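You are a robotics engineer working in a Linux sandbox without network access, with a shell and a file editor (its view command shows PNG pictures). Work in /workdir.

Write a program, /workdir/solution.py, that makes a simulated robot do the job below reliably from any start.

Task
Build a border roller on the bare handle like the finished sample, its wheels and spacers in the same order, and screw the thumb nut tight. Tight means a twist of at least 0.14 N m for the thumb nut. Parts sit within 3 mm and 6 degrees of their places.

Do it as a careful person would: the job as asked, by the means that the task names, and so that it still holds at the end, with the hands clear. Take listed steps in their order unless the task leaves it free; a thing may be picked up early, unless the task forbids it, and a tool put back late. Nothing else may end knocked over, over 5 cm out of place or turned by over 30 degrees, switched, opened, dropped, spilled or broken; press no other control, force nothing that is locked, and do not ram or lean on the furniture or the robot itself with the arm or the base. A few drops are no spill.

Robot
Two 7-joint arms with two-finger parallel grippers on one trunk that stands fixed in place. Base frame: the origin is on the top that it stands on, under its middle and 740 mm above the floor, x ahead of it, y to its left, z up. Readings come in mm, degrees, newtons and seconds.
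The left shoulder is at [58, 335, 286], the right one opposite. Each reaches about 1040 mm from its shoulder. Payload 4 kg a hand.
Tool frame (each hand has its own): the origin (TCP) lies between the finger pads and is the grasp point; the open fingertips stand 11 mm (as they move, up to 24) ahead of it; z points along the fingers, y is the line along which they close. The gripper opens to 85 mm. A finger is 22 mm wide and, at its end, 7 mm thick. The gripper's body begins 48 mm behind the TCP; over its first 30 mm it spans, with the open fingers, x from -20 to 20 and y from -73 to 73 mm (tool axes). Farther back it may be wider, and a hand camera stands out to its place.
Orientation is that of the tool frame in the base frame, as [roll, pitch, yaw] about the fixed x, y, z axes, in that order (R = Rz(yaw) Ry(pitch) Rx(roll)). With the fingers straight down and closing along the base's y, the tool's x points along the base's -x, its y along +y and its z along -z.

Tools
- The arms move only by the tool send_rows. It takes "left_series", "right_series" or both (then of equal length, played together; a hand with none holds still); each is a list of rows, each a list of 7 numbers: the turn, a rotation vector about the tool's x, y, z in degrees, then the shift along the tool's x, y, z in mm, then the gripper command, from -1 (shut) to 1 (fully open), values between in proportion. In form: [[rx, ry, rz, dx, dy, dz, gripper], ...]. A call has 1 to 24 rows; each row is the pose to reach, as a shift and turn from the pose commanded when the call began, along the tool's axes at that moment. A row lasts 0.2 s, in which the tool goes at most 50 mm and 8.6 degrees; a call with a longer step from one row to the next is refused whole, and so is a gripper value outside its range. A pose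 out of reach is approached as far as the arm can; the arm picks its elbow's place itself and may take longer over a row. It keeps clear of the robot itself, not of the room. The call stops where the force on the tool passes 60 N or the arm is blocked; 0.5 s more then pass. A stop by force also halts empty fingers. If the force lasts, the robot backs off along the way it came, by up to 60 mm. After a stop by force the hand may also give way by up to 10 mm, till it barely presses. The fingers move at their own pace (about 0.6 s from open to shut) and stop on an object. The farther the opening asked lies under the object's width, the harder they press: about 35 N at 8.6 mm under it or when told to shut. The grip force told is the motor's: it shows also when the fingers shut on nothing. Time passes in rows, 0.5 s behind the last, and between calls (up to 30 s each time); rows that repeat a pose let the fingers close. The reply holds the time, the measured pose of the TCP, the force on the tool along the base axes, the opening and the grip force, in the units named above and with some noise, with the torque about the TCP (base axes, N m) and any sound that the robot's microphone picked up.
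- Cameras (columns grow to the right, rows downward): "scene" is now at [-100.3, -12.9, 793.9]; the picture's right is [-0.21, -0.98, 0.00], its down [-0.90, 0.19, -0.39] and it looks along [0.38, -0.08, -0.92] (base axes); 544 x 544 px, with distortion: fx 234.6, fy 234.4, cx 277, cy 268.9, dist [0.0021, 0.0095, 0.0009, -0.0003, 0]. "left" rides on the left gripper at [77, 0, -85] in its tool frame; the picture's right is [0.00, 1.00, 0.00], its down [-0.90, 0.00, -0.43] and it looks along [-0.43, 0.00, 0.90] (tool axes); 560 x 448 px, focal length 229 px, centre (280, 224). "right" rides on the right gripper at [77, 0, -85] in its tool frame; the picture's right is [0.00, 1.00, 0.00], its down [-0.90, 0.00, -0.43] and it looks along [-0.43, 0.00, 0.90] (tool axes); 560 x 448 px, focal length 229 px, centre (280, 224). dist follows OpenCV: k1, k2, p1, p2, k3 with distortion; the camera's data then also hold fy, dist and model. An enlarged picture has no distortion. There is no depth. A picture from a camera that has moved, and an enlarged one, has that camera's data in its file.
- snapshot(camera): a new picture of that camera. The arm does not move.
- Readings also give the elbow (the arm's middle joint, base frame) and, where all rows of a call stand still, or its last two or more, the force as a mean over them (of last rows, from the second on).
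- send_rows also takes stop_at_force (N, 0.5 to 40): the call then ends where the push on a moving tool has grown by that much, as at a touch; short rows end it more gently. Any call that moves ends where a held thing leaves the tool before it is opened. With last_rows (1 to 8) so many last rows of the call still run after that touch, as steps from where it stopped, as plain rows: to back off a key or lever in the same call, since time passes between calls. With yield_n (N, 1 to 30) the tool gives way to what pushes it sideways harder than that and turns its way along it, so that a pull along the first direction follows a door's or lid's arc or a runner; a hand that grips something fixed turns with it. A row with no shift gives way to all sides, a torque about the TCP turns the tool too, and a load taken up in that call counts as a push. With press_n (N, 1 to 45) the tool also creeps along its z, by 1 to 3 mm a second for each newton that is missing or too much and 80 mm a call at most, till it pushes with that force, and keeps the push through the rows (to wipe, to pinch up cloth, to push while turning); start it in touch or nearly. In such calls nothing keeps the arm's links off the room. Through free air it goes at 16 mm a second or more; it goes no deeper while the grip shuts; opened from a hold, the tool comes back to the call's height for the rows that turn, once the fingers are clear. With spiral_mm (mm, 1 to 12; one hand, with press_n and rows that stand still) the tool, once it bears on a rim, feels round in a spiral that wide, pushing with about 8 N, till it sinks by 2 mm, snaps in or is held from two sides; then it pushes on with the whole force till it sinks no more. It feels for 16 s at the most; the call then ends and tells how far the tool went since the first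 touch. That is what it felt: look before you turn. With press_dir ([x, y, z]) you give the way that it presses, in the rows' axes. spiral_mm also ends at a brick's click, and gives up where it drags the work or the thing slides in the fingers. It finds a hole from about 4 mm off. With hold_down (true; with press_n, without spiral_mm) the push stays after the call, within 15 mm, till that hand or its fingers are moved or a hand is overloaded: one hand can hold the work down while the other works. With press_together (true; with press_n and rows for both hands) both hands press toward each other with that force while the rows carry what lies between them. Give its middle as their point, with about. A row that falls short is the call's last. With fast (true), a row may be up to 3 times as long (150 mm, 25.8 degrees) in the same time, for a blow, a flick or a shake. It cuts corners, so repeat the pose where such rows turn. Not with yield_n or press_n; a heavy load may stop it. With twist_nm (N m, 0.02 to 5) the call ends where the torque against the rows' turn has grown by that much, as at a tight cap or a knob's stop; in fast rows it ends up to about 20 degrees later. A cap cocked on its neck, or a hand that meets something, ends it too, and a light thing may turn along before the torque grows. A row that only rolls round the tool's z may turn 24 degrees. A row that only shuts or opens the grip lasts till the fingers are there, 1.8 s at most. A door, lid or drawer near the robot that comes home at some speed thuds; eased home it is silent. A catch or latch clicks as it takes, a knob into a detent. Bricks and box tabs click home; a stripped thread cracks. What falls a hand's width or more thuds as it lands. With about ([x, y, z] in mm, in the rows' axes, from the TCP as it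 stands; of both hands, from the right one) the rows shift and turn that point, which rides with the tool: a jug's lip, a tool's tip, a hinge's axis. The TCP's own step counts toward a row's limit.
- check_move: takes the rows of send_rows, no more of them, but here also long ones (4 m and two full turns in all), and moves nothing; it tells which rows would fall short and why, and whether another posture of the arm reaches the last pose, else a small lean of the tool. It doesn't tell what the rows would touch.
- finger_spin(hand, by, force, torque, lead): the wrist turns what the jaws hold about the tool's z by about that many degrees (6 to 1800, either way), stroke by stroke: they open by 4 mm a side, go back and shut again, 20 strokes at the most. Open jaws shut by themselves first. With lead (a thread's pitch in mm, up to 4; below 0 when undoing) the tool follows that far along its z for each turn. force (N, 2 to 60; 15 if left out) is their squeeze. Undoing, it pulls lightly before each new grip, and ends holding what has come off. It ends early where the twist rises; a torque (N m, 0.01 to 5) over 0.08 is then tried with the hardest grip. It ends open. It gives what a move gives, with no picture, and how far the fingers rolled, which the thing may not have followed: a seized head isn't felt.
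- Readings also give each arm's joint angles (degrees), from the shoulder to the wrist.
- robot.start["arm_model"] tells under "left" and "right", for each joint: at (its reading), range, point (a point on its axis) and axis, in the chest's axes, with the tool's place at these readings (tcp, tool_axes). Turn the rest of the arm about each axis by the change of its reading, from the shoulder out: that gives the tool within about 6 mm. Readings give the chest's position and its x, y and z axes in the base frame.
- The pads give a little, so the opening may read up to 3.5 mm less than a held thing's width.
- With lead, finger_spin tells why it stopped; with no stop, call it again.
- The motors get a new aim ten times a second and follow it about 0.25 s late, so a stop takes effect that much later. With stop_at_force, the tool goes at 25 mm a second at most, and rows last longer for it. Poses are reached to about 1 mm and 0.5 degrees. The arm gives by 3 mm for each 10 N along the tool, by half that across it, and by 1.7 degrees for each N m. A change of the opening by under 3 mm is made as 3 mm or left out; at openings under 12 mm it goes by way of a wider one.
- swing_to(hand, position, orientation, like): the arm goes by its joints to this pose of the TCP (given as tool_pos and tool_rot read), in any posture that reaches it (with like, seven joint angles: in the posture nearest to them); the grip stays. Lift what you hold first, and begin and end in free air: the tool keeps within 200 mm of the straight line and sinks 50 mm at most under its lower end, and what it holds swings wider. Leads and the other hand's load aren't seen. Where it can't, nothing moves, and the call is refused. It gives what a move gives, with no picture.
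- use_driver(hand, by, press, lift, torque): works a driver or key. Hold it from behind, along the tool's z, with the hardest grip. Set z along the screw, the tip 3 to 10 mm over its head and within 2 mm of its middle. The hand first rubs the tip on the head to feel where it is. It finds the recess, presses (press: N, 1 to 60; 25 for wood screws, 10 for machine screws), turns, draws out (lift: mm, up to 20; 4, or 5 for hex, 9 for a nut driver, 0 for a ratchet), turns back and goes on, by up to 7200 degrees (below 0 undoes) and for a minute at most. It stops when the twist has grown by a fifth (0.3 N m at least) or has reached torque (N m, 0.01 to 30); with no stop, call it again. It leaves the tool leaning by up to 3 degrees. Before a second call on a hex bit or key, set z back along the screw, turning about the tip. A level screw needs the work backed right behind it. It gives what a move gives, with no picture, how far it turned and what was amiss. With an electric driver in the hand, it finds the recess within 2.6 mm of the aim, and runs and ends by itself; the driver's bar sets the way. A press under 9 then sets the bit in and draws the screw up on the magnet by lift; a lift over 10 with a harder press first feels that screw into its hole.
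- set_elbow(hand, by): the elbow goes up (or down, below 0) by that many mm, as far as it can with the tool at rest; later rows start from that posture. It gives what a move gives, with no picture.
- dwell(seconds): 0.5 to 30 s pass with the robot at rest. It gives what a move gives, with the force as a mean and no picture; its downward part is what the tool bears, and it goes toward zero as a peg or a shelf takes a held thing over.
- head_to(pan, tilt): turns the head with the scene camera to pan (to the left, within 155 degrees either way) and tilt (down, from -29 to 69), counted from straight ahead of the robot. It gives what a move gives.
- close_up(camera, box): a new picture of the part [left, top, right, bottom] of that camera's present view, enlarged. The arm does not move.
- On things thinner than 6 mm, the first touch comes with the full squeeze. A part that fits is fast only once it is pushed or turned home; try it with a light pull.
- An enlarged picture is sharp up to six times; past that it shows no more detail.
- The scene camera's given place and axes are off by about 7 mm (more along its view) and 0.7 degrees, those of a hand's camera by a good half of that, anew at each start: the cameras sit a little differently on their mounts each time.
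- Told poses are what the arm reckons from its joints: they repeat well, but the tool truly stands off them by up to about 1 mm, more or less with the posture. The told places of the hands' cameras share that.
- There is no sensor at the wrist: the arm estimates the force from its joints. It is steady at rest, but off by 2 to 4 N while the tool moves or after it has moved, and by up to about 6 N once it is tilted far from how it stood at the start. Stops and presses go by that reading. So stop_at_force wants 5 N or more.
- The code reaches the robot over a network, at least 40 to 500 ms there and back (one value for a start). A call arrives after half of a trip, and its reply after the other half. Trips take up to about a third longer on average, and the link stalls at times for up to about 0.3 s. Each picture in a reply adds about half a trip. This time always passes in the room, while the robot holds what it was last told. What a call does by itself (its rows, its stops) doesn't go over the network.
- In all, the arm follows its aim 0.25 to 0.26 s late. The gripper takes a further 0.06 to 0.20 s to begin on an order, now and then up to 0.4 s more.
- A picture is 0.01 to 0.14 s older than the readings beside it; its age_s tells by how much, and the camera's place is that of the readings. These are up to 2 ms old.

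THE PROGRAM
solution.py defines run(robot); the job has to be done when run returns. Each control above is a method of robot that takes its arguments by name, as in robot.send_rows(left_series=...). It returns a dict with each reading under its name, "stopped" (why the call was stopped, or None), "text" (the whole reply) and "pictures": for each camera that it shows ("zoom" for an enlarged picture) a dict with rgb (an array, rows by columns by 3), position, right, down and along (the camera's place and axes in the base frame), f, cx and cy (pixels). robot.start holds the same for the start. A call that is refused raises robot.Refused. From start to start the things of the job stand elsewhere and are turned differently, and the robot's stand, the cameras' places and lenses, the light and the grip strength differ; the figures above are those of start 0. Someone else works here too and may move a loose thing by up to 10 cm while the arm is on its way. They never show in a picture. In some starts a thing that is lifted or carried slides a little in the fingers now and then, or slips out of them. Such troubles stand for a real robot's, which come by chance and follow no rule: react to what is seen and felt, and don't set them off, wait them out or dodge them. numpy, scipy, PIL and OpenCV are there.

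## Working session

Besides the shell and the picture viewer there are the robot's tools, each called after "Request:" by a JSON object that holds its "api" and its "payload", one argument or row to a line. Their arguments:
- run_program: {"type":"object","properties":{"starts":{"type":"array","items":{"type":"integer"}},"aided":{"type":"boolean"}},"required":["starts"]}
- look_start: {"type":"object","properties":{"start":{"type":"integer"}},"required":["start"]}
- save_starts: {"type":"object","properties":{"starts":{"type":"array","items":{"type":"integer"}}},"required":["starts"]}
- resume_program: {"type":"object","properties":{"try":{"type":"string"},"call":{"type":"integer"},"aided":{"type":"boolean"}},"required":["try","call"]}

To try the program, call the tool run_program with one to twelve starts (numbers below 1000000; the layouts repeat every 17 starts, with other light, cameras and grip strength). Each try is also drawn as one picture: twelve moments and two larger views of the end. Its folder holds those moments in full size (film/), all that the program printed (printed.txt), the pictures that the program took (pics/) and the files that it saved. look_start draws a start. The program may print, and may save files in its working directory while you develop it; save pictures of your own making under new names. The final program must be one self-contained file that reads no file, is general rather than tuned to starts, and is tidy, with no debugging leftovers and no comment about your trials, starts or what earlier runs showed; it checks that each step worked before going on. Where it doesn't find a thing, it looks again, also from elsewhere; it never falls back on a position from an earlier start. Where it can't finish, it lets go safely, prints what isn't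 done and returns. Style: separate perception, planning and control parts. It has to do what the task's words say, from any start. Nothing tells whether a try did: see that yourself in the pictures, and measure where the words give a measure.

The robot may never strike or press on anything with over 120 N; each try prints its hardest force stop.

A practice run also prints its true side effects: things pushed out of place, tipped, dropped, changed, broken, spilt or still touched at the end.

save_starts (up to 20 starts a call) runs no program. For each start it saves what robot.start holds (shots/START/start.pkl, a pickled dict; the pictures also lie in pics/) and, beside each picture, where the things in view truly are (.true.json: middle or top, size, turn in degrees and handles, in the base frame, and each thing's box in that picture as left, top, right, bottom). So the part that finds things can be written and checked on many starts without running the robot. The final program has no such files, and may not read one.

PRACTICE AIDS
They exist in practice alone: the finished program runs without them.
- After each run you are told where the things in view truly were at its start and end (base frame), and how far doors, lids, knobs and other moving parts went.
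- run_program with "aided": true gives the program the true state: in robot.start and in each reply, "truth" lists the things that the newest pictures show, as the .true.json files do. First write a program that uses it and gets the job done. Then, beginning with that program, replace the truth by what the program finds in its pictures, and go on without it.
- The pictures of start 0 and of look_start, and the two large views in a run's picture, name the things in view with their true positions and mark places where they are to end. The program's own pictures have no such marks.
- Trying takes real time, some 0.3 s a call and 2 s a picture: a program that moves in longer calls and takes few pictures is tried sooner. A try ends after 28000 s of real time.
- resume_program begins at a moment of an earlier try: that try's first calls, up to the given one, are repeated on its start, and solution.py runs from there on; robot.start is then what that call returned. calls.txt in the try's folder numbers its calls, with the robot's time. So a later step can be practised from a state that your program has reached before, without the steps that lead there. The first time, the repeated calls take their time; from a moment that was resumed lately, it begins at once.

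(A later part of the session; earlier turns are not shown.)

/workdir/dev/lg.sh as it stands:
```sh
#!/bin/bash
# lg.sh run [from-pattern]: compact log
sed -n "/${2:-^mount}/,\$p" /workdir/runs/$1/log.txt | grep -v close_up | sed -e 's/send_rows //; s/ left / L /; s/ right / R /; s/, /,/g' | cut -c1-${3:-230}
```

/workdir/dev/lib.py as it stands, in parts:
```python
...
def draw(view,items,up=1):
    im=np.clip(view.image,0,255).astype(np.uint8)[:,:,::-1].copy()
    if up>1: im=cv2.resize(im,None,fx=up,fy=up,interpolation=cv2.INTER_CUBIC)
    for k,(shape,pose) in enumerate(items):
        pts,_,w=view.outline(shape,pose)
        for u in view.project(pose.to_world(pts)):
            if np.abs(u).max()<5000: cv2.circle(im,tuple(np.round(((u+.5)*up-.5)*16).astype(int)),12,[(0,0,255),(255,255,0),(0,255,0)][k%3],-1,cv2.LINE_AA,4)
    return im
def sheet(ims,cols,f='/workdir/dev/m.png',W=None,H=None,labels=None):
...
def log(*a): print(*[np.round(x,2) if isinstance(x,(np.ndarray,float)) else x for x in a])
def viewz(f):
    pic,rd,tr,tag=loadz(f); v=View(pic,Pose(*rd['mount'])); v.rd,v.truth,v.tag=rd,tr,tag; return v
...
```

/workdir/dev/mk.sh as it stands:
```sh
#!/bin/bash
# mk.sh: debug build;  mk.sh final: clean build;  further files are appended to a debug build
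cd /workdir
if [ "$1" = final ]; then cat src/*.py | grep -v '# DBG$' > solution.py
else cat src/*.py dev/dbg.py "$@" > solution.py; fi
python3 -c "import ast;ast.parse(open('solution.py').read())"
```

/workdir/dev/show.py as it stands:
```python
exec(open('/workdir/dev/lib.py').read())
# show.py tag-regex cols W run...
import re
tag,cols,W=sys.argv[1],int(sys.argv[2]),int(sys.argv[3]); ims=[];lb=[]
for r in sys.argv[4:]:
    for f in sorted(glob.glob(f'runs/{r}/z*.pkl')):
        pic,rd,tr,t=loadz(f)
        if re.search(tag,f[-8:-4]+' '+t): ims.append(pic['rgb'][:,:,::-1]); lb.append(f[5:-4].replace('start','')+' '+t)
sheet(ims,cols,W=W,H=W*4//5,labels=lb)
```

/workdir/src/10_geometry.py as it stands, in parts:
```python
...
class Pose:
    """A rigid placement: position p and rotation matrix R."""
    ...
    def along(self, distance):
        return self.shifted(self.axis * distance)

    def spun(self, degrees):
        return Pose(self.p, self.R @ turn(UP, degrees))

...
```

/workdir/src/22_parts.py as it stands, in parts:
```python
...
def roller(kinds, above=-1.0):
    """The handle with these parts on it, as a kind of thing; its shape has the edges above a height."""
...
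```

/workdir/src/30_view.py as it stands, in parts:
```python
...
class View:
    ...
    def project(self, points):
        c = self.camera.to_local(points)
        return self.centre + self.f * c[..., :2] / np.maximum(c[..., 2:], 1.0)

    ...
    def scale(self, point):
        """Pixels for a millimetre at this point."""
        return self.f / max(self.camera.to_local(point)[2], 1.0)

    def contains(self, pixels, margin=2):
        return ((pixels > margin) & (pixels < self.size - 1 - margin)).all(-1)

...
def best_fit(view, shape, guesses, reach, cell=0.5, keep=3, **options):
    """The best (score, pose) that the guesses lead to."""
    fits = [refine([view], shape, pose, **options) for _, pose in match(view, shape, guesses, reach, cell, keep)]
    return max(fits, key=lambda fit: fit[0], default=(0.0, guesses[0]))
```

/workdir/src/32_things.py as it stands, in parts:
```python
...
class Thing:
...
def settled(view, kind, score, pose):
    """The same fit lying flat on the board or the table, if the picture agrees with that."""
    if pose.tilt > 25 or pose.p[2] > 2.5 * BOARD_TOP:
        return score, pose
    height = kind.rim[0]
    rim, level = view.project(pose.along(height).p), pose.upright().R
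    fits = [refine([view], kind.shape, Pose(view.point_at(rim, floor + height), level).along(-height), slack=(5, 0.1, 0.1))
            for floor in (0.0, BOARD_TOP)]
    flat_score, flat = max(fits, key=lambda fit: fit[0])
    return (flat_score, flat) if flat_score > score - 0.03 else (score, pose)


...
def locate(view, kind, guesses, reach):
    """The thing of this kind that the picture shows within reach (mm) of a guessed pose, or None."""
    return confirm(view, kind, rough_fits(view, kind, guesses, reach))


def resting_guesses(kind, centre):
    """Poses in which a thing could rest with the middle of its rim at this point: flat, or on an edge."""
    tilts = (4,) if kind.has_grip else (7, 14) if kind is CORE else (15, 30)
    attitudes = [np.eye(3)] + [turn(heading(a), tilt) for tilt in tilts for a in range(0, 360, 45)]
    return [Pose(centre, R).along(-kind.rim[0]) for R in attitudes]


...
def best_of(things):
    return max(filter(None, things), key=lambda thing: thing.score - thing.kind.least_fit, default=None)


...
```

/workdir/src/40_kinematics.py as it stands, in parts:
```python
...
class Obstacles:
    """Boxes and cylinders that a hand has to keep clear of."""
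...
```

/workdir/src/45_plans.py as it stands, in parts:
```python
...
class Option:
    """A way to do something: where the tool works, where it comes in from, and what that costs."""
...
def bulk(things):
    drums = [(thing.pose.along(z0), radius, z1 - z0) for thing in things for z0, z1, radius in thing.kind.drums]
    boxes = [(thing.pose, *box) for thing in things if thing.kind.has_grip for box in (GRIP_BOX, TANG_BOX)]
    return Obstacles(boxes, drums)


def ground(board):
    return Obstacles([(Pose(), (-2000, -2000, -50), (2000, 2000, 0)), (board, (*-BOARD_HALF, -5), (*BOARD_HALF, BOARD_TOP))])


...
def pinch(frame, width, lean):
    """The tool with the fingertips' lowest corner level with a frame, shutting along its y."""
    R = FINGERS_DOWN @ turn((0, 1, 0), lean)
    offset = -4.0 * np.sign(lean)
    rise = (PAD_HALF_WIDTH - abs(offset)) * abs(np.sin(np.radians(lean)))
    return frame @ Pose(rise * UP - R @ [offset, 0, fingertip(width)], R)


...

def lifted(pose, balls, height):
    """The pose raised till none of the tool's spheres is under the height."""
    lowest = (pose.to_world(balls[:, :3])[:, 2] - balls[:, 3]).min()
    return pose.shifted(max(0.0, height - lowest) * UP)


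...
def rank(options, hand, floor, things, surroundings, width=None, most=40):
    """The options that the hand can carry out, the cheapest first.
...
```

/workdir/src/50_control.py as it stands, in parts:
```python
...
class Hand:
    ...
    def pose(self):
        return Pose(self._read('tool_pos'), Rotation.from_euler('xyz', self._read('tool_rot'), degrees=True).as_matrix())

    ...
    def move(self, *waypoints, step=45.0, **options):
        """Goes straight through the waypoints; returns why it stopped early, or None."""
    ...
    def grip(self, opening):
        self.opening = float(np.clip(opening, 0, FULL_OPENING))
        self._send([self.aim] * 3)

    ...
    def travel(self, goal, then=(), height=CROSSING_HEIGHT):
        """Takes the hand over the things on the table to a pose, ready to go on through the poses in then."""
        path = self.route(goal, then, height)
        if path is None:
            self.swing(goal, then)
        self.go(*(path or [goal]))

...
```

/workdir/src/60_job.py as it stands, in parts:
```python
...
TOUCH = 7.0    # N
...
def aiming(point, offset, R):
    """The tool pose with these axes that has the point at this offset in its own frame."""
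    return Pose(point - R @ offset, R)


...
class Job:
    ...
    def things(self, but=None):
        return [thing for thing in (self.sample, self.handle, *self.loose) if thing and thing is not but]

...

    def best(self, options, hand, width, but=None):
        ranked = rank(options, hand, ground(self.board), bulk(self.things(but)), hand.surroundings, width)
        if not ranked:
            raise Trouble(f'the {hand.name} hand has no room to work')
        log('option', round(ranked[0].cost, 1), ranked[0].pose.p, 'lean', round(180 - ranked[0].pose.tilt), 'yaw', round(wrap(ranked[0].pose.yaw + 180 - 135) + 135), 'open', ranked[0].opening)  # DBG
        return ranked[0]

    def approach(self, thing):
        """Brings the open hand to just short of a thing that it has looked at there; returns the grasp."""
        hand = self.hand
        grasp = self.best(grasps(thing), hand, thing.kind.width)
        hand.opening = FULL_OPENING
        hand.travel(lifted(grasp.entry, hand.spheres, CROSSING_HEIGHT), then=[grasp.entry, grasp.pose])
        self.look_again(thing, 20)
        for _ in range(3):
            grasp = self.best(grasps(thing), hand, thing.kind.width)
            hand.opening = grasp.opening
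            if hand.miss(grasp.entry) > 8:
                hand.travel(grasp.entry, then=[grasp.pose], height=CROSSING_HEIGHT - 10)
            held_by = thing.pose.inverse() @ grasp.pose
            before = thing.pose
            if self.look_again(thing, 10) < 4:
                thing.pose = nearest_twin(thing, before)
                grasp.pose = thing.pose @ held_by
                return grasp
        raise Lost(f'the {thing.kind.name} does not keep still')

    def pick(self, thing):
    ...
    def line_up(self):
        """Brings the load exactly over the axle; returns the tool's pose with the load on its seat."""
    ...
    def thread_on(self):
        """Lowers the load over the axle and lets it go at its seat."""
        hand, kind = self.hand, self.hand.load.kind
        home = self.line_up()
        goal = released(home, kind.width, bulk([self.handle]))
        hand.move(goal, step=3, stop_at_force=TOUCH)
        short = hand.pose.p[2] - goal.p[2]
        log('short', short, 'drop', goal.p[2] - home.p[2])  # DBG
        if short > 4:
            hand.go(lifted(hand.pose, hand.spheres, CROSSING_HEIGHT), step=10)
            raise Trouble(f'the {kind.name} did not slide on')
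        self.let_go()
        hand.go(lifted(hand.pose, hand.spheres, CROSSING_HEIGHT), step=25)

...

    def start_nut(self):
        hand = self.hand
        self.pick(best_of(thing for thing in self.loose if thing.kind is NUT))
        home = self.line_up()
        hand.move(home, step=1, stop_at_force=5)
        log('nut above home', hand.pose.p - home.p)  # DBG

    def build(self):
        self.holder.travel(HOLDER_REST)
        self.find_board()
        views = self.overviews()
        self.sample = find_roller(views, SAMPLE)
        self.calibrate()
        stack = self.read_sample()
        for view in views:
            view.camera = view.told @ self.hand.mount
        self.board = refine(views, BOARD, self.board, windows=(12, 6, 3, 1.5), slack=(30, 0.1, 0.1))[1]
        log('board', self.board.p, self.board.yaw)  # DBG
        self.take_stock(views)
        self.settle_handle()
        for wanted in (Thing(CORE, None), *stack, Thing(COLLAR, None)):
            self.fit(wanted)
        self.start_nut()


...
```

Request:
{"api": "resume_program", "payload": {
  "try": "010_start4",
  "call": 41,
  "aided": true
}}

```text
start 4: the program ran to its end; ended at 119 s after 2 calls; force stops 0; side effects: roller core is still touched; picture: runs/011_start4/film.png
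truly, at the start (base frame, mm): roller handle middle [361.0, 64.0, 54.0], turned -145.0 degrees; roller core middle [198.0, 34.0, 40.0], turned 110.0 degrees; pink pattern wheel middle [535.0, 88.0, 15.0], turned -173.0 degrees; black spacer middle [147.0, 7.0, 9.0], turned 132.0 degrees; green pattern wheel middle [211.0, -148.0, 15.0], turned 24.0 degrees; black spacer middle [597.0, 151.0, 13.0], turned 148.0 degrees; yellow pattern wheel middle [392.0, -56.0, 15.0], turned -57.0 degrees; end collar middle [100.0, -124.0, 13.0], turned 138.0 degrees; thumb nut middle [442.0, 53.0, 15.0], turned -135.0 degrees; sample roller middle [486.0, 267.0, 56.0], turned 45.0 degrees; roller parts board middle [371.0, 67.0, 4.0], turned 45.0 degrees; green t-shirt middle [416.0, 422.0, 23.0], its own corners (two of the hem, then the upper outer ends) [[493.0, 373.0, 2.0], [485.0, 464.0, 15.0], [439.0, 523.0, 11.0], [369.0, 325.0, 1.0]], the middle of its top edge [364.0, 521.0, 14.0], 24% lying open; lantern post middle [613.0, 542.0, 65.0], turned 45.0 degrees; lantern post middle [574.0, 581.0, 65.0], turned 45.0 degrees; lantern post middle [653.0, 582.0, 65.0], turned 45.0 degrees
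truly, at the end (base frame, mm): roller handle middle [364.0, 63.0, 54.0], turned -143.0 degrees; roller core middle [415.0, 101.0, 48.0], turned 109.0 degrees; pink pattern wheel middle [535.0, 88.0, 15.0], turned -173.0 degrees; black spacer middle [147.0, 7.0, 9.0], turned 132.0 degrees; green pattern wheel middle [211.0, -148.0, 15.0], turned 24.0 degrees; black spacer middle [597.0, 151.0, 13.0], turned 148.0 degrees; yellow pattern wheel middle [392.0, -56.0, 15.0], turned -57.0 degrees; end collar middle [100.0, -124.0, 13.0], turned 138.0 degrees; thumb nut middle [442.0, 53.0, 15.0], turned -135.0 degrees; roller parts board middle [371.0, 67.0, 4.0], turned 45.0 degrees; sample roller middle [486.0, 267.0, 56.0], turned 45.0 degrees; green t-shirt middle [416.0, 422.0, 23.0], its own corners (two of the hem, then the upper outer ends) [[493.0, 373.0, 2.0], [485.0, 464.0, 15.0], [439.0, 523.0, 11.0], [369.0, 325.0, 1.0]], the middle of its top edge [364.0, 521.0, 14.0], 24% lying open
time_s: 117.1
left_tool_pos: [414.9, 100.4, 80.1]
left_tool_rot: [-180.0, 0.1, -102.4]
left_contact_force: [-0.4, 0.0, 9.7]
left_mean force: [-0.28, -1.1, 8.11]
left_torque: [0.52, -0.07, 0.02]
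left_grip_width: 16.1
left_grasp_force: 25.7
left_joint angles: [5.2, 41.0, -41.8, 107.9, 37.6, 45.9, 35.0]
left_elbow: [332.1, 312.0, 606.0]
right_tool_pos: [379.9, -470.2, 299.8]
right_tool_rot: [179.8, 0.2, 120.1]
right_contact_force: [-0.4, 1.3, -3.6]
right_mean force: [-0.38, 1.23, -3.66]
right_torque: [-0.06, 0.12, 0.1]
right_grip_width: 85.1
right_grasp_force: 0.0
right_joint angles: [-28.1, 6.7, -4.7, 100.8, 0.5, 72.2, 143.3]
right_elbow: [99.9, -358.1, 704.2]
left joints allow a turn about the tool's z of: [170.0, -300.0]
the left tool went since the first touch: [0.6, -0.3, 0.0]
chest position: [-0.1, 0.2, 285.8]
chest axes: [[1.0, 0.0, 0.0001], [0.0, 1.0, 0.0], [-0.0001, 0.0, 1.0]]
head pan, tilt: [0.0, 61.9]
[414.7, 100.2, 80.1] [-1.4, -0.9, 10.5]
```

```bash
cd /workdir && cat > solution.py <<'E'
def run(robot):
    def p(n,r): print(n,r['time_s'],r['left_tool_pos'],r['left_tool_rot'],r['left_contact_force'],r['left_torque'],(r['stopped'] or '')[:20])
    for k in range(5):
        p('plain',robot.send_rows(left_series=[[0,0,0,0,0,1,-1]]*3))
    p('guard',robot.send_rows(left_series=[[0,0,0,0,0,3*k,-1] for k in range(1,24)],stop_at_force=10))
E
```

```text
(no output)
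```

Request:
{"api": "resume_program", "payload": {
  "try": "010_start4",
  "call": 41
}}

```text
start 4: the program ran to its end; ended at 109 s after 6 calls; force stops 0; side effects: roller core is still touched; picture: runs/012_start4/film.png
truly, at the start (base frame, mm): roller handle middle [361.0, 64.0, 54.0], turned -145.0 degrees; roller core middle [198.0, 34.0, 40.0], turned 110.0 degrees; pink pattern wheel middle [535.0, 88.0, 15.0], turned -173.0 degrees; black spacer middle [147.0, 7.0, 9.0], turned 132.0 degrees; green pattern wheel middle [211.0, -148.0, 15.0], turned 24.0 degrees; black spacer middle [597.0, 151.0, 13.0], turned 148.0 degrees; yellow pattern wheel middle [392.0, -56.0, 15.0], turned -57.0 degrees; end collar middle [100.0, -124.0, 13.0], turned 138.0 degrees; thumb nut middle [442.0, 53.0, 15.0], turned -135.0 degrees; sample roller middle [486.0, 267.0, 56.0], turned 45.0 degrees; roller parts board middle [371.0, 67.0, 4.0], turned 45.0 degrees; green t-shirt middle [416.0, 422.0, 23.0], its own corners (two of the hem, then the upper outer ends) [[493.0, 373.0, 2.0], [485.0, 464.0, 15.0], [439.0, 523.0, 11.0], [369.0, 325.0, 1.0]], the middle of its top edge [364.0, 521.0, 14.0], 24% lying open; lantern post middle [613.0, 542.0, 65.0], turned 45.0 degrees; lantern post middle [574.0, 581.0, 65.0], turned 45.0 degrees; lantern post middle [653.0, 582.0, 65.0], turned 45.0 degrees
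truly, at the end (base frame, mm): roller handle middle [362.0, 65.0, 54.0], turned -145.0 degrees; roller core middle [414.0, 101.0, 48.0], turned 110.0 degrees; pink pattern wheel middle [535.0, 88.0, 15.0], turned -173.0 degrees; black spacer middle [147.0, 7.0, 9.0], turned 132.0 degrees; green pattern wheel middle [211.0, -148.0, 15.0], turned 24.0 degrees; black spacer middle [597.0, 151.0, 13.0], turned 148.0 degrees; yellow pattern wheel middle [392.0, -56.0, 15.0], turned -57.0 degrees; end collar middle [100.0, -124.0, 13.0], turned 138.0 degrees; thumb nut middle [442.0, 53.0, 15.0], turned -135.0 degrees; roller parts board middle [371.0, 67.0, 4.0], turned 45.0 degrees; sample roller middle [486.0, 267.0, 56.0], turned 45.0 degrees; green t-shirt middle [416.0, 422.0, 23.0], its own corners (two of the hem, then the upper outer ends) [[493.0, 373.0, 2.0], [485.0, 464.0, 15.0], [439.0, 523.0, 11.0], [369.0, 325.0, 1.0]], the middle of its top edge [364.0, 521.0, 14.0], 24% lying open
plain 96.6 [413.9, 100.1, 152.7] [180.0, 0.2, -101.4] [-1.6, -0.4, 2.0] [0.15, -0.02, 0.07] 
plain 98.1 [413.8, 100.1, 151.8] [-179.9, 0.2, -101.4] [0.2, -0.8, 3.0] [0.16, 0.24, 0.09] 
plain 99.7 [414.0, 100.0, 150.9] [-179.9, 0.2, -101.4] [1.7, 1.1, 3.8] [-0.1, 0.41, 0.14] 
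plain 101.2 [414.0, 100.0, 149.7] [-179.9, 0.2, -101.4] [0.4, -0.2, 3.4] [0.05, 0.16, 0.12] 
plain 102.8 [413.9, 100.1, 148.6] [-179.9, 0.2, -101.4] [-0.2, -1.7, 2.7] [0.29, 0.09, 0.13] 
guard 108.3 [414.3, 100.4, 80.3] [180.0, 0.2, -101.5] [-1.3, -2.0, 1.3] [0.32, -0.16, 0.13]
```

```bash
cd /workdir && python3 - <<'E'
p='src/60_job.py'; s=open(p).read()
s=s.replace('''        hand.move(goal, step=3, stop_at_force=TOUCH)
        short =''','''        for _ in range(3):
            if not hand.move(goal, step=3, stop_at_force=TOUCH) or hand.pose.p[2] < goal.p[2] + 1.5:
                break
        short =''')
open(p,'w').write(s)
E
dev/mk.sh
```

```text
(no output)
```

Request:
{"api": "run_program", "payload": {
  "starts": [4],
  "aided": true
}}

```text
start 4: the program crashed; ended at 292 s after 162 calls; force stops 0; side effects: none; picture: runs/013_start4/film.png
truly, at the start (base frame, mm): roller handle middle [361.0, 64.0, 54.0], turned -145.0 degrees; roller core middle [198.0, 34.0, 40.0], turned 110.0 degrees; pink pattern wheel middle [535.0, 88.0, 15.0], turned -173.0 degrees; black spacer middle [147.0, 7.0, 9.0], turned 132.0 degrees; green pattern wheel middle [211.0, -148.0, 15.0], turned 24.0 degrees; black spacer middle [597.0, 151.0, 13.0], turned 148.0 degrees; yellow pattern wheel middle [392.0, -56.0, 15.0], turned -57.0 degrees; end collar middle [100.0, -124.0, 13.0], turned 138.0 degrees; thumb nut middle [442.0, 53.0, 15.0], turned -135.0 degrees; sample roller middle [486.0, 267.0, 56.0], turned 45.0 degrees; roller parts board middle [371.0, 67.0, 4.0], turned 45.0 degrees; green t-shirt middle [416.0, 422.0, 23.0], its own corners (two of the hem, then the upper outer ends) [[493.0, 373.0, 2.0], [485.0, 464.0,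 15.0], [439.0, 523.0, 11.0], [369.0, 325.0, 1.0]], the middle of its top edge [364.0, 521.0, 14.0], 24% lying open; lantern post middle [613.0, 542.0, 65.0], turned 45.0 degrees; lantern post middle [574.0, 581.0, 65.0], turned 45.0 degrees; lantern post middle [653.0, 582.0, 65.0], turned 45.0 degrees
truly, at the end (base frame, mm): roller handle middle [361.0, 65.0, 54.0], turned -145.0 degrees; pink pattern wheel middle [414.0, 101.0, 27.0], turned 164.0 degrees; green pattern wheel middle [414.0, 101.0, 50.0], turned 44.0 degrees; black spacer middle [414.0, 101.0, 61.0], turned 163.0 degrees; yellow pattern wheel middle [414.0, 101.0, 73.0], turned -76.0 degrees; end collar middle [414.0, 101.0, 85.0], turned 129.0 degrees; thumb nut middle [442.0, 53.0, 15.0], turned -135.0 degrees; roller parts board middle [371.0, 67.0, 4.0], turned 45.0 degrees; sample roller middle [486.0, 267.0, 56.0], turned 45.0 degrees; green t-shirt middle [416.0, 422.0, 23.0], its own corners (two of the hem, then the upper outer ends) [[493.0, 373.0, 2.0], [485.0, 464.0, 15.0], [439.0, 523.0, 11.0], [369.0, 325.0, 1.0]], the middle of its top edge [364.0, 521.0, 14.0], 24% lying open
Traceback (most recent call last):
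  File "solution.py", line 1559, in run
    Job(robot).build()
    ~~~~~~~~~~~~~~~~^^
  File "solution.py", line 1555, in build
    self.start_nut()
    ~~~~~~~~~~~~~~^^
  File "solution.py", line 1535, in start_nut
    self.pick(best_of(thing for thing in self.loose if thing.kind is NUT))
    ~~~~~~~~~^^^^^^^^^^^^^^^^^^^^^^^^^^^^^^^^^^^^^^^^^^^^^^^^^^^^^^^^^^^^^
  File "solution.py", line 1388, in pick
    grasp = self.approach(thing)
  File "solution.py", line 1369, in approach
    grasp = self.best(grasps(thing), hand, thing.kind.width)
  File "solution.py", line 1362, in best
    raise Trouble(f'the {hand.name} hand has no room to work')
<run_path>.Trouble: the left hand has no room to work
```

```bash
cd /workdir && dev/lg.sh 013_start4 '^option' 175 | grep -v '^# [0-9]* [0-9.]* L  ' | tail -100 | cut -c1-150
```

```text
option 0.3 [199.42  33.96  71.19] lean 0 yaw 79 open 34
again core (0.82,array([198.91, 33.5 ,  9.34]),0.1,79.8)
option 0.0 [198.98  33.43  72.52] lean 0 yaw 80 open 34
again core (0.83,array([198.73, 33.49,  9.06]),0.1,79.9)
# 33 74.7 L {'stop_at_force': 7.0} [198.3,33.4,72.5] [179.9,0.0,-100.1] F [-0.1,-1.3,3.0] T [0.19,0.06,0.09] w 33.7 0.2 q [35,33,-40,126,39,34,-4] 
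expected in hand [-0.15 -0.31 63.54]
held 0.76 [-0.16 -1.63 63.45] [  0.08   0.51 -57.3 ]
option 0.0 [414.01 101.18  80.36] lean 1 yaw 80 open 32
spindle 0.58 [415.05 100.62  92.96] 0.16 3.7
held 0.68 [-0.01 -1.82 63.8 ] [  0.13   0.43 -57.3 ]
# 41 90.9 L {'stop_at_force': 7.0} [413.6,101.4,97.7] [179.5,0.1,-100.2] F [0.8,-1.2,2.0] T [0.25,0.19,0.12] w 16.1 25.4 q [3,40,-45,107,36,49,34] 
# 42 93.0 L {'stop_at_force': 7.0} [413.4,101.1,80.6] [179.6,-0.4,-100.2] F [0.6,-0.9,3.1] T [0.23,0.13,0.09] w 16.1 25.4 q [4,42,-43,108,38,46,32] 
short -0.07 drop 0.3
spindle 0.59 [414.75 100.93  92.98] 0.43 19.6
seat core 0.8 [-0.08  0.    0.02]
option 0.0 [536.22  87.48  32.13] lean 0 yaw 82 open 71
again wheel (0.81,array([535.53, 87.31,  8.01]),0.0,37.3)
option 0.0 [535.53  87.31  32.14] lean 0 yaw 82 open 71
again wheel (0.79,array([535.74, 87.41,  8.02]),0.0,37.2)
# 53 109.1 L {'stop_at_force': 7.0} [535.6,87.8,31.6] [179.9,0.1,-98.0] F [0.6,-1.1,1.7] T [0.18,0.12,0.07] w 71.3 0.0 q [6,56,-39,86,40,53,41] 
expected in hand [ 0.38 -0.14 24.18]
held 0.8 [ 0.52 -1.27 23.91] [  0.26  -0.03 -57.3 ]
option 0.1 [413.87 102.05  53.28] lean 0 yaw 64 open 69
spindle 0.6 [414.64 100.58  93.  ] 0.41 19.6
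held 0.76 [ 0.45 -1.64 24.68] [  0.35  -0.09 -57.3 ]
# 61 124.5 L {'stop_at_force': 7.0} [413.3,101.9,58.6] [-180.0,-0.4,-116.0] F [-1.6,-0.9,2.0] T [0.15,-0.16,0.15] w 51.7 26.3 q [3,45,-45,109,44,45,43
# 62 125.9 L {'stop_at_force': 7.0} [413.6,102.1,53.5] [180.0,-0.3,-116.0] F [0.6,-0.8,1.8] T [0.18,0.12,0.21] w 51.7 25.1 q [4,45,-44,109,45,44,43] 
short -0.08 drop 8.3
spindle 0.67 [414.73 100.62  93.02] 0.19 14.1
seat wheel 0.79 [-0.08  0.03 -0.18]
option 4.1 [147.11   9.91  33.6 ] lean 5 yaw 147 open 52
again spacer (0.81,array([149.29,  5.89,  5.91]),17.5,42.3)
option 3.4 [146.83   9.77  33.98] lean 5 yaw 146 open 52
again spacer (0.82,array([149.22,  5.95,  5.78]),17.3,42.6)
# 73 143.9 L {'stop_at_force': 7.0} [146.6,10.0,33.7] [176.1,3.1,-33.1] F [-1.2,-1.2,1.7] T [0.15,-0.09,0.02] w 52.4 0.0 q [54,35,-22,128,21,20,-59] 
expected in hand [ 5.61 -0.06 28.23]
held 0.74 [ 5.99 -0.95 28.13] [-19.56   1.17 -53.85]
option 0.3 [416.45  97.01  63.52] lean 20 yaw 120 open 50
spindle 0.66 [414.98 100.55  93.03] 0.31 14.1
held 0.73 [ 5.7  -0.76 27.48] [-19.53   1.12 -53.86]
# 81 159.8 L {'stop_at_force': 7.0} [417.2,96.7,62.6] [178.9,20.0,-59.8] F [-1.6,-0.8,1.3] T [0.2,-0.21,-0.08] w 34.1 25.5 q [20,51,-30,88,29,70,-1] 
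short -0.22 drop 0.3
spindle 0.57 [415.57 100.24  93.05] 0.43 14.4
seat spacer 0.69 [ 0.11  0.07 -0.14]
option 0.2 [ 213.03 -147.85   32.13] lean 0 yaw 114 open 71
again wheel (0.78,array([ 211.99,-147.8 ,   8.01]),0.0,54.6)
option 0.0 [ 211.99 -147.8    32.14] lean 0 yaw 115 open 71
again wheel (0.8,array([ 212.37,-147.83,   8.02]),0.0,54.5)
# 92 176.9 L {'stop_at_force': 7.0} [212.3,-147.5,32.2] [-179.8,0.0,-65.5] F [-0.9,-1.6,3.2] T [0.2,-0.13,0.06] w 71.3 0.0 q [54,50,-30,94,33,46,-34] 
expected in hand [ 0.16  0.25 23.78]
held 0.71 [ 0.14 -1.06 23.63] [  0.11   0.23 -57.3 ]
option 0.2 [414.75  99.69  67.78] lean 0 yaw 134 open 69
spindle 0.64 [415.27 100.84  93.07] 0.54 14.1
held 0.76 [ 0.44 -0.87 23.65] [  0.14   0.19 -57.3 ]
# 100 192.8 L {'stop_at_force': 7.0} [414.8,100.5,67.6] [179.8,-0.1,-46.1] F [0.0,-1.7,0.9] T [0.4,0.06,-0.12] w 51.3 25.5 q [13,38,-29,109,28,39,-12]
short -0.22 drop 0.3
spindle 0.57 [415.14 100.9   93.1 ] 0.31 14.2
seat wheel 0.75 [ 0.08  0.07 -0.49]
option 0.0 [598.95 150.59  33.77] lean 0 yaw 133 open 52
again spacer (0.74,array([598.59,150.41,  8.01]),0.0,-1.9)
option 0.0 [598.59 150.41  33.77] lean 0 yaw 133 open 52
again spacer (0.76,array([598.44,150.28,  8.01]),0.0,-1.9)
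# 111 209.9 L {'stop_at_force': 7.0} [598.3,150.0,33.4] [180.0,0.1,-46.9] F [0.8,-1.5,2.2] T [0.2,0.19,0.08] w 51.9 0.0 q [4,55,-27,78,28,53,9] 
expected in hand [ 0.17  0.19 26.39]
held 0.74 [ 0.42 -0.91 26.  ] [  0.1    0.24 -57.3 ]
option 0.1 [414.34 100.44  84.3 ] lean 0 yaw 150 open 50
spindle 0.63 [415.06 100.89  93.12] 0.49 13.9
held 0.72 [ 0.45 -0.86 25.99] [  0.19   0.31 -57.3 ]
# 119 224.0 L {'stop_at_force': 7.0} [414.3,100.2,84.6] [180.0,-0.2,-30.7] F [-2.0,-1.0,0.9] T [0.21,-0.22,-0.02] w 33.7 26.0 q [15,36,-26,108,23,41,-
short 0.28 drop 0.3
spindle 0.64 [415.49 100.8   93.15] 0.23 13.3
seat spacer 0.71 [ 0.03  0.03 -1.13]
option 0.0 [394.02 -56.36  32.13] lean 0 yaw 153 open 71
again wheel (0.74,array([393.07,-55.87,  8.01]),0.0,32.6)
option 0.0 [393.07 -55.87  32.14] lean 0 yaw 153 open 71
again wheel (0.8,array([393.34,-55.94,  8.02]),0.0,32.6)
# 130 240.5 L {'stop_at_force': 7.0} [393.7,-56.2,32.2] [179.9,0.1,-27.4] F [-0.7,-0.2,2.2] T [0.14,-0.03,0.05] w 71.3 0.1 q [36,49,-22,92,24,44,-41] 
expected in hand [-0.35 -0.06 24.08]
held 0.77 [-0.34 -0.64 23.85] [  0.22  -0.18 -57.3 ]
option 0.2 [415.14 100.13  91.3 ] lean 0 yaw 133 open 69
spindle 0.65 [415.22 100.73  93.19] 0.26 13.4
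held 0.79 [-0.23 -0.96 24.  ] [  0.18  -0.15 -57.3 ]
# 138 253.8 L {'stop_at_force': 7.0} [414.1,99.6,91.6] [-179.7,-0.2,-46.6] F [0.4,-1.7,1.9] T [0.27,0.16,0.02] w 51.3 25.6 q [12,36,-30,108,26,43,-10]
short 0.11 drop 0.3
spindle 0.59 [415.36 100.75  93.08] 0.61 13.7
seat wheel 0.83 [ 0.03  0.03 -0.61]
option 0.0 [ 101.66 -124.36   33.55] lean 0 yaw 135 open 54
again end collar (0.93,array([ 101.2 ,-124.71,   8.8 ]),0.3,-3.5)
option 0.0 [ 101.21 -124.85   34.35] lean 0 yaw 131 open 54
again end collar (0.93,array([ 101.62,-124.71,   8.81]),0.0,-3.5)
# 149 271.4 L {'stop_at_force': 7.0} [101.7,-124.8,34.2] [-179.9,-0.2,-48.4] F [-1.0,-1.3,1.4] T [0.12,-0.13,0.19] w 53.9 0.1 q [68,45,-26,103,30,39,-
expected in hand [-0.36 -0.09 25.79]
held 0.89 [-0.56 -1.04 25.85] [  0.14   1.16 -57.29]
option 0.1 [415.2  100.06 107.45] lean 1 yaw 123 open 52
spindle 0.67 [415.18 100.62  92.9 ] 0.47 13.5
held 0.73 [-0.91 -0.67 25.43] [  0.27   1.24 -57.29]
# 157 284.9 L {'stop_at_force': 7.0} [415.3,99.3,107.3] [178.8,-0.2,-57.3] F [0.2,0.3,3.2] T [0.06,0.14,0.06] w 35.6 25.9 q [8,36,-35,106,26,47,1] 
short 0.45 drop 0.3
spindle 0.63 [415.42 100.49  92.94] 0.54 -23.8
seat end collar 0.89 [ 0.01 -0.02  0.28]
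```

```bash
cd /workdir && python3 dev/show.py 'spindle|held' 6 330 '013_start4'
```

```text
(no output)
```

View /workdir/dev/m.png

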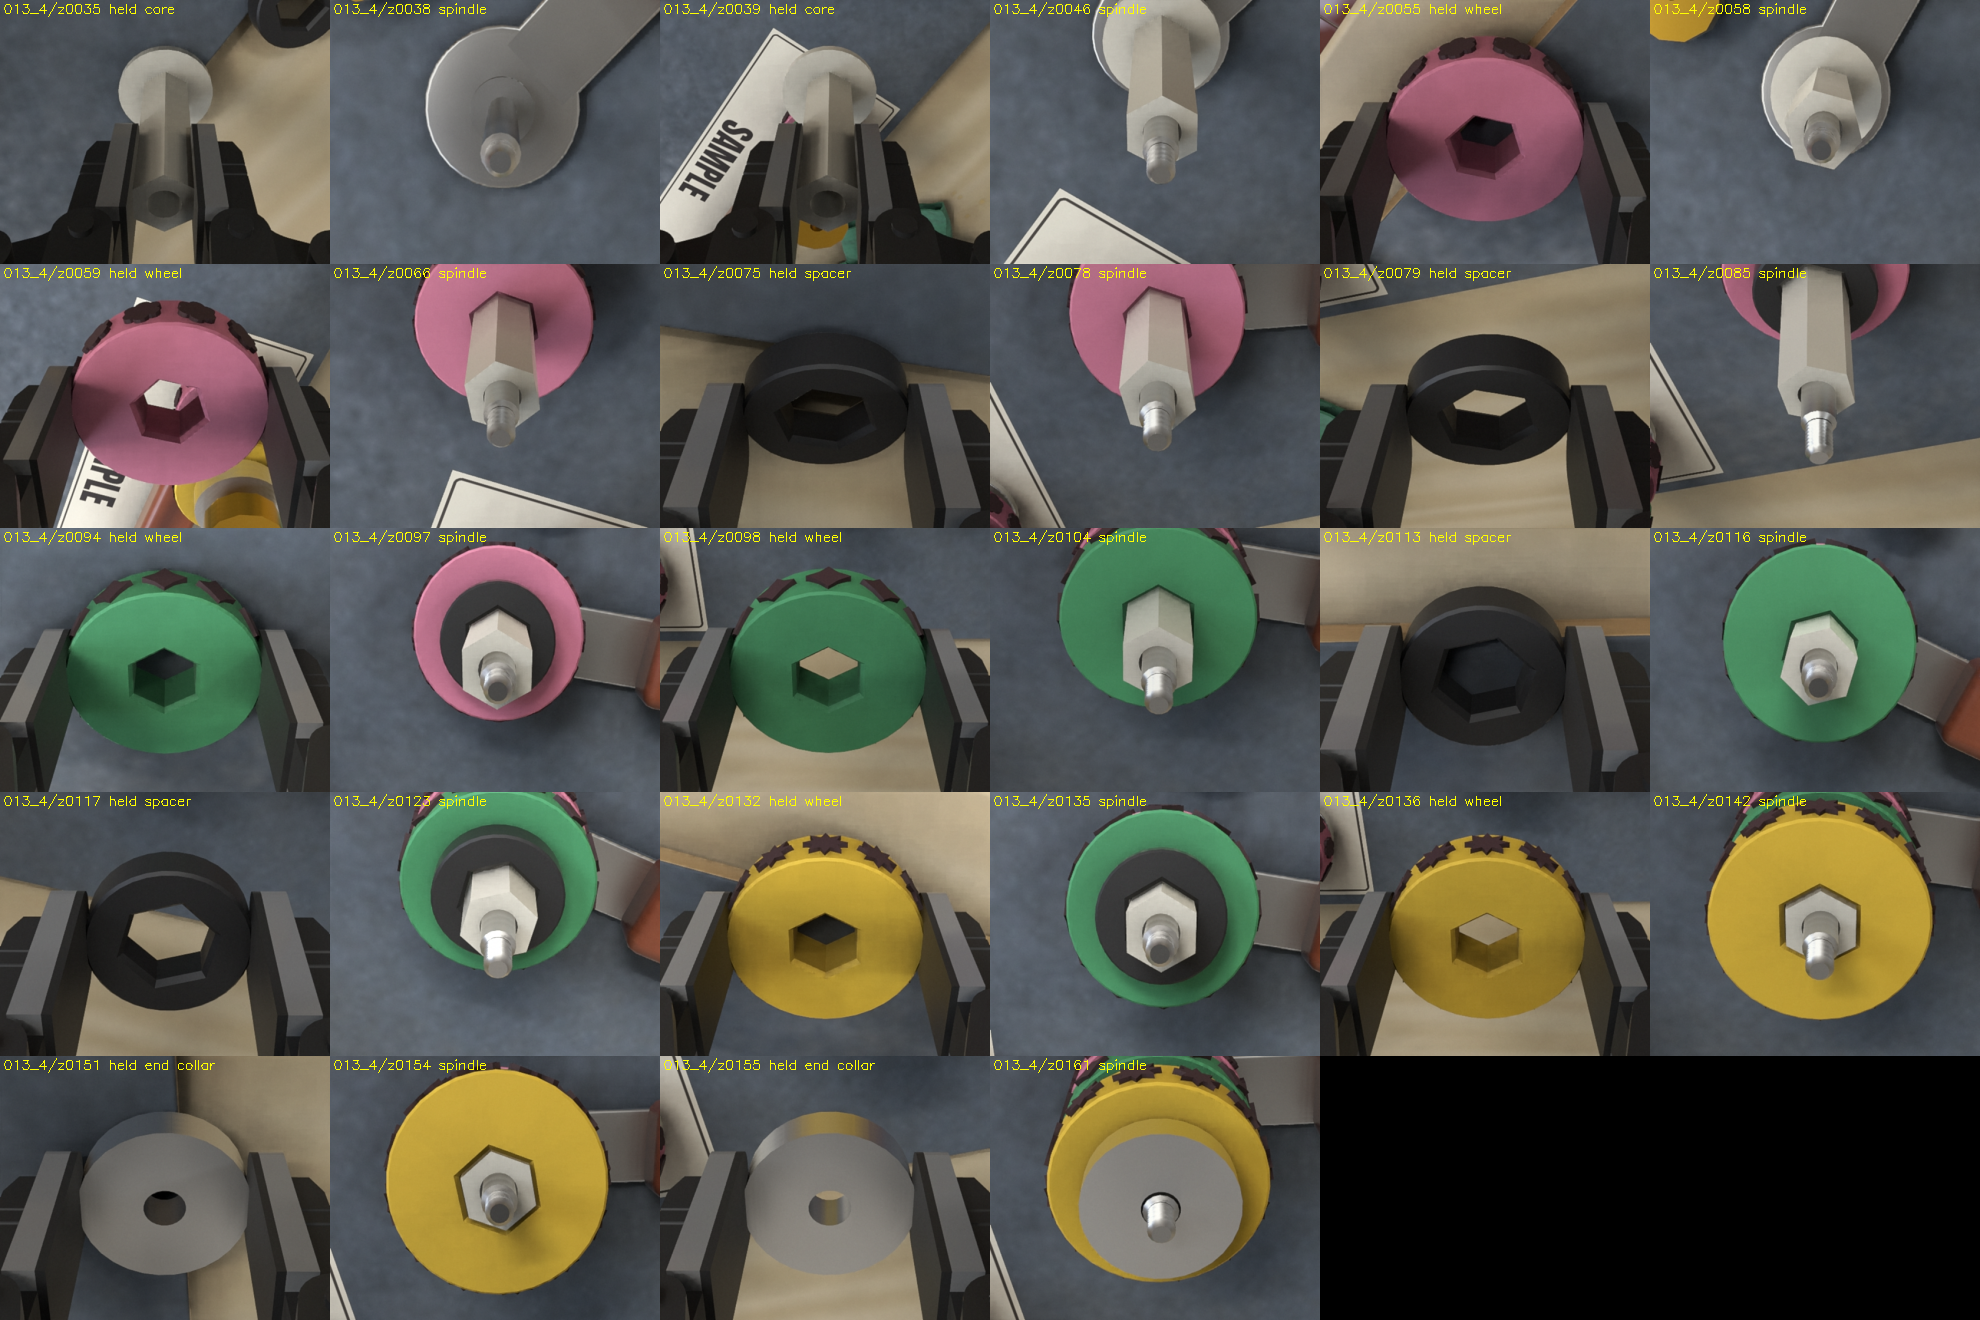

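```bash
cd /workdir && cat > dev/t16.py <<'E'
exec(open('/workdir/dev/lib.py').read())
fs=sorted(glob.glob('runs/013_start4/z*.pkl')); vs=[viewz(f) for f in fs]
m=Pose(*vs[-1].rd['mount']); ims=[];lb=[]
P=Pose([443.3,52.5,8])
for v in vs:
    if v.tag!='survey': continue
    v.camera=v.told@m
    if not v.contains(v.project(P.p),20): continue
    t=locate(v,NUT,resting_guesses(NUT,P.along(14).p),5)
    s,flat=best_fit(v,NUT.shape,[P.spun(a) for a in range(0,30,3)],4,slack=(5,.1,.1))
    print(t.score,t.pose.p,t.pose.tilt,s,flat.p,v.scale(P.p),v.camera.p)
    u=v.project(P.along(10).p)
    for pose in (None,t.pose,flat):
        im=draw(v,[(NUT.shape,pose)] if pose else [],4); c=(u*4).astype(int); ims.append(im[max(c[1]-190,0):c[1]+190,max(c[0]-190,0):c[0]+190])
sheet(ims,6)
E
python3 dev/t16.py
```

```text
0.8460324674367408 [448.    52.76   7.73] 17.297846821356593 0.7356600636660472 [443.66  52.65   8.  ] 1.47427761322744 [316.78  50.09 383.51]
```

View /workdir/dev/m.png

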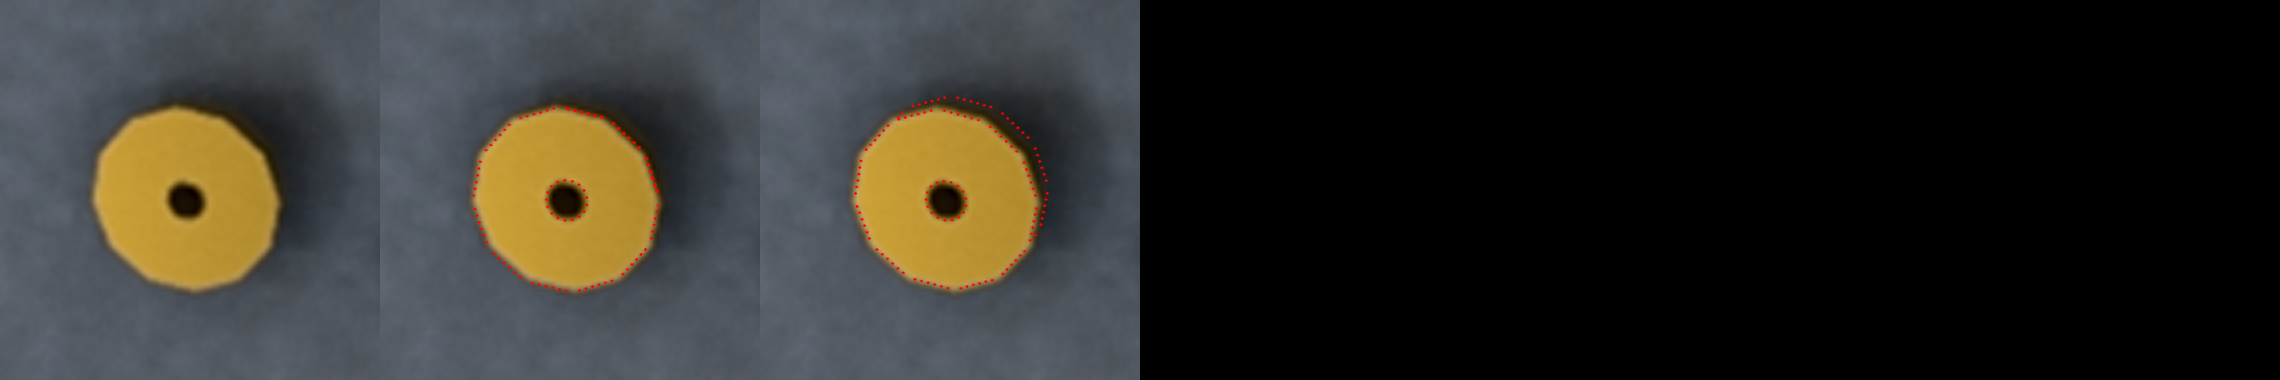

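```bash
cd /workdir && python3 - <<'E'
p='src/32_things.py'; s=open(p).read()
s=s.replace('''    return (flat_score, flat) if flat_score > score - 0.03 else (score, pose)''','''    doubt = 0.03 + 0.3 / view.scale(pose.p) ** 2
    return max(score, flat_score), flat if flat_score > score - doubt else pose''')
open(p,'w').write(s)
p='src/45_plans.py'; s=open(p).read()
s=s.replace('''def lifted(''','''def holds(handle):
    """The ways to hold the handle by the end of its grip, leaning away from the axle."""
    options = []
    for x, lean, side in itertools.product((130, 115, 100), (20, 30, 40), (1, -1)):
        tool = pinch((handle.pose @ Pose((x, 0, 4))).spun(90 - 90 * side), handle.kind.width, side * lean)
        options.append(Option((130 - x) / 30, tool, tool.along(-40), handle.kind.width + 22))
    return options


def sweep(handle):
    """The room that a hand needs to turn the nut."""
    return Obstacles(drums=[(handle.pose.along(z), radius, 300) for z, radius in ((85, 40), (115, 70), (175, 104))])


def lifted(''')
open(p,'w').write(s)
p='src/60_job.py'; s=open(p).read()
s=s.replace('''    def best(self, options, hand, width, but=None):
        ranked = rank(options, hand, ground(self.board), bulk(self.things(but)), hand.surroundings, width)''','''    def best(self, options, hand, width, but=None, reserved=Obstacles()):
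        ranked = rank(options, hand, ground(self.board), bulk(self.things(but)), hand.surroundings + reserved, width)''')
a=s.index('    def start_nut');b=s.index('    def build')
s=s[:a]+'''    def hold_handle(self):
        holder, handle = self.holder, self.handle
        hold = self.best(holds(handle), holder, handle.kind.width, reserved=sweep(handle))
        holder.opening = hold.opening
        holder.travel(hold.entry, then=[hold.pose])
        holder.move(hold.pose, step=5, stop_at_force=TOUCH)
        holder.grip(0)

    def start_nut(self):
        hand = self.hand
        self.pick(best_of(thing for thing in self.loose if thing.kind is NUT))
        hand.travel(aiming(self.handle.pose.along(140).p + [0, 110, 0], (0, 0, 0), hand.pose.R))
        self.hold_handle()
        home = self.line_up()
        hand.move(home, step=1, stop_at_force=5)
        log('nut above home', hand.pose.p - home.p)  # DBG

'''+s[b:]
open(p,'w').write(s)
E
dev/mk.sh
python3 - <<'E'
exec(open('/workdir/dev/lib.py').read())
for o in holds(Thing(roller([]),Pose()))[:2]: print(o.pose.p,o.pose.R[:,0],o.pose.axis)
E
```

```text
[134.5    0.    30.45] [-0.94  0.    0.34] [-0.34  0.   -0.94]
[134.5   -0.    30.45] [ 0.94 -0.   -0.34] [-0.34  0.   -0.94]
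```

Request:
{"api": "run_program", "payload": {
  "starts": [4],
  "aided": true
}}

```text
start 4: the program crashed; ended at 215 s after 115 calls; force stops 0; side effects: none; picture: runs/014_start4/film.png
truly, at the start (base frame, mm): roller handle middle [361.0, 64.0, 54.0], turned -145.0 degrees; roller core middle [198.0, 34.0, 40.0], turned 110.0 degrees; pink pattern wheel middle [535.0, 88.0, 15.0], turned -173.0 degrees; black spacer middle [147.0, 7.0, 9.0], turned 132.0 degrees; green pattern wheel middle [211.0, -148.0, 15.0], turned 24.0 degrees; black spacer middle [597.0, 151.0, 13.0], turned 148.0 degrees; yellow pattern wheel middle [392.0, -56.0, 15.0], turned -57.0 degrees; end collar middle [100.0, -124.0, 13.0], turned 138.0 degrees; thumb nut middle [442.0, 53.0, 15.0], turned -135.0 degrees; sample roller middle [486.0, 267.0, 56.0], turned 45.0 degrees; roller parts board middle [371.0, 67.0, 4.0], turned 45.0 degrees; green t-shirt middle [416.0, 422.0, 23.0], its own corners (two of the hem, then the upper outer ends) [[493.0, 373.0, 2.0], [485.0, 464.0, 15.0], [439.0, 523.0, 11.0], [369.0, 325.0, 1.0]], the middle of its top edge [364.0, 521.0, 14.0], 24% lying open; lantern post middle [613.0, 542.0, 65.0], turned 45.0 degrees; lantern post middle [574.0, 581.0, 65.0], turned 45.0 degrees; lantern post middle [653.0, 582.0, 65.0], turned 45.0 degrees
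truly, at the end (base frame, mm): roller handle middle [362.0, 65.0, 54.0], turned -145.0 degrees; pink pattern wheel middle [414.0, 102.0, 27.0], turned 172.0 degrees; black spacer middle [128.0, -6.0, 9.0], turned -162.0 degrees; green pattern wheel middle [414.0, 102.0, 50.0], turned 51.0 degrees; black spacer middle [414.0, 102.0, 39.0], turned 171.0 degrees; yellow pattern wheel middle [392.0, -56.0, 15.0], turned -57.0 degrees; end collar middle [100.0, -124.0, 13.0], turned 138.0 degrees; thumb nut middle [442.0, 53.0, 15.0], turned -135.0 degrees; roller parts board middle [371.0, 67.0, 4.0], turned 45.0 degrees; crescent type block middle [-55.0, -127.0, 20.0], turned 49.0 degrees; letter a type block middle [-100.0, -82.0, 20.0], turned 42.0 degrees; letter a type block middle [-102.0, -174.0, 20.0], turned -143.0 degrees; type board middle [-146.0, -83.0, 4.0], turned 45.0 degrees; letter m type block middle [-147.0, -129.0, 20.0], turned 48.0 degrees; letter i type block middle [-192.0, -83.0, 20.0], turned 37.0 degrees; sample roller middle [486.0, 267.0, 56.0], turned 45.0 degrees
Traceback (most recent call last):
  File "solution.py", line 1584, in run
    Job(robot).build()
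    ~~~~~~~~~~~~~~~~^^
  File "solution.py", line 1579, in build
    self.fit(wanted)
    ~~~~~~~~^^^^^^^^
  File "solution.py", line 1544, in fit
    self.pick(thing)
    ~~~~~~~~~^^^^^^^
  File "solution.py", line 1419, in pick
    hand.go(hand.pose.shifted(12 * thing.pose.axis if thing.pose.tilt < 45 else 12 * UP), hand.pose.along(-25).shifted(15 * UP))
    ~~~~~~~^^^^^^^^^^^^^^^^^^^^^^^^^^^^^^^^^^^^^^^^^^^^^^^^^^^^^^^^^^^^^^^^^^^^^^^^^^^^^^^^^^^^^^^^^^^^^^^^^^^^^^^^^^^^^^^^^^^^^
  File "solution.py", line 1213, in go
    raise Trouble(f'the {self.name} hand {stopped}')
<run_path>.Trouble: the left hand stopped in row 2 (left hand): the held thing left the tool; the commanded pose is now the measured one
```

```bash
cd /workdir && dev/lg.sh 014_start4 '^option' 185 | tail -14; python3 dev/show.py '011[0-9]|0108' 3 560 '014_start4'
```

```text
spindle 0.55 [414.95 101.67  93.06] 0.4 21.0
seat wheel 0.66 [0.09 0.11 0.25]
option 3.6 [147.     9.58  33.55] lean 5 yaw 147 open 52
# 107 203.8 L  [150.3,10.5,131.6] [175.2,2.8,-32.7] F [0.5,-0.1,0.3] T [0.12,0.22,0.03] w 85.1 0.0 q [41,22,-35,122,12,38,-51] 
again spacer (0.79,array([149.27,  5.76,  5.9 ]),17.5,42.5)
option 3.4 [146.75   9.58  33.96] lean 5 yaw 147 open 52
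# 109 207.2 L  [150.3,10.6,73.9] [176.2,3.1,-33.2] F [-0.1,-1.8,0.6] T [0.3,0.07,0.06] w 52.4 0.0 q [48,30,-28,126,19,29,-57] 
again spacer (0.82,array([149.19,  6.05,  5.87]),17.4,42.5)
# 111 209.1 L  [148.5,10.0,55.4] [176.2,3.0,-33.2] F [-1.7,-2.4,2.5] T [0.36,-0.14,0.05] w 52.4 0.0 q [51,32,-26,126,20,25,-58] 
# 112 211.0 L {'stop_at_force': 7.0} [147.3,9.9,34.6] [176.2,3.0,-33.2] F [-1.9,-2.2,2.8] T [0.41,-0.24,0.02] w 52.4 0.1 q [54,35,-22,127,22,21,-60] 
# 113 212.8 L  [146.6,10.1,36.6] [176.1,2.9,-33.8] F [-0.9,1.2,7.9] T [0.13,0.14,-0.13] w 32.3 25.8 q [53,35,-23,127,22,21,-60] 
expected in hand [ 5.96 -0.15 30.52]
held 0.68 [ 6.1  -0.58 29.56] [-22.28   5.89 -52.46]
# 115 215.1 L  [149.0,10.7,73.9] [176.2,2.8,-33.6] F [0.5,-1.0,3.2] T [0.2,0.13,-0.03] w 0.0 20.9 q [49,30,-28,126,18,28,-56] stopped in row 2 (left hand): the held thing left the tool;
```

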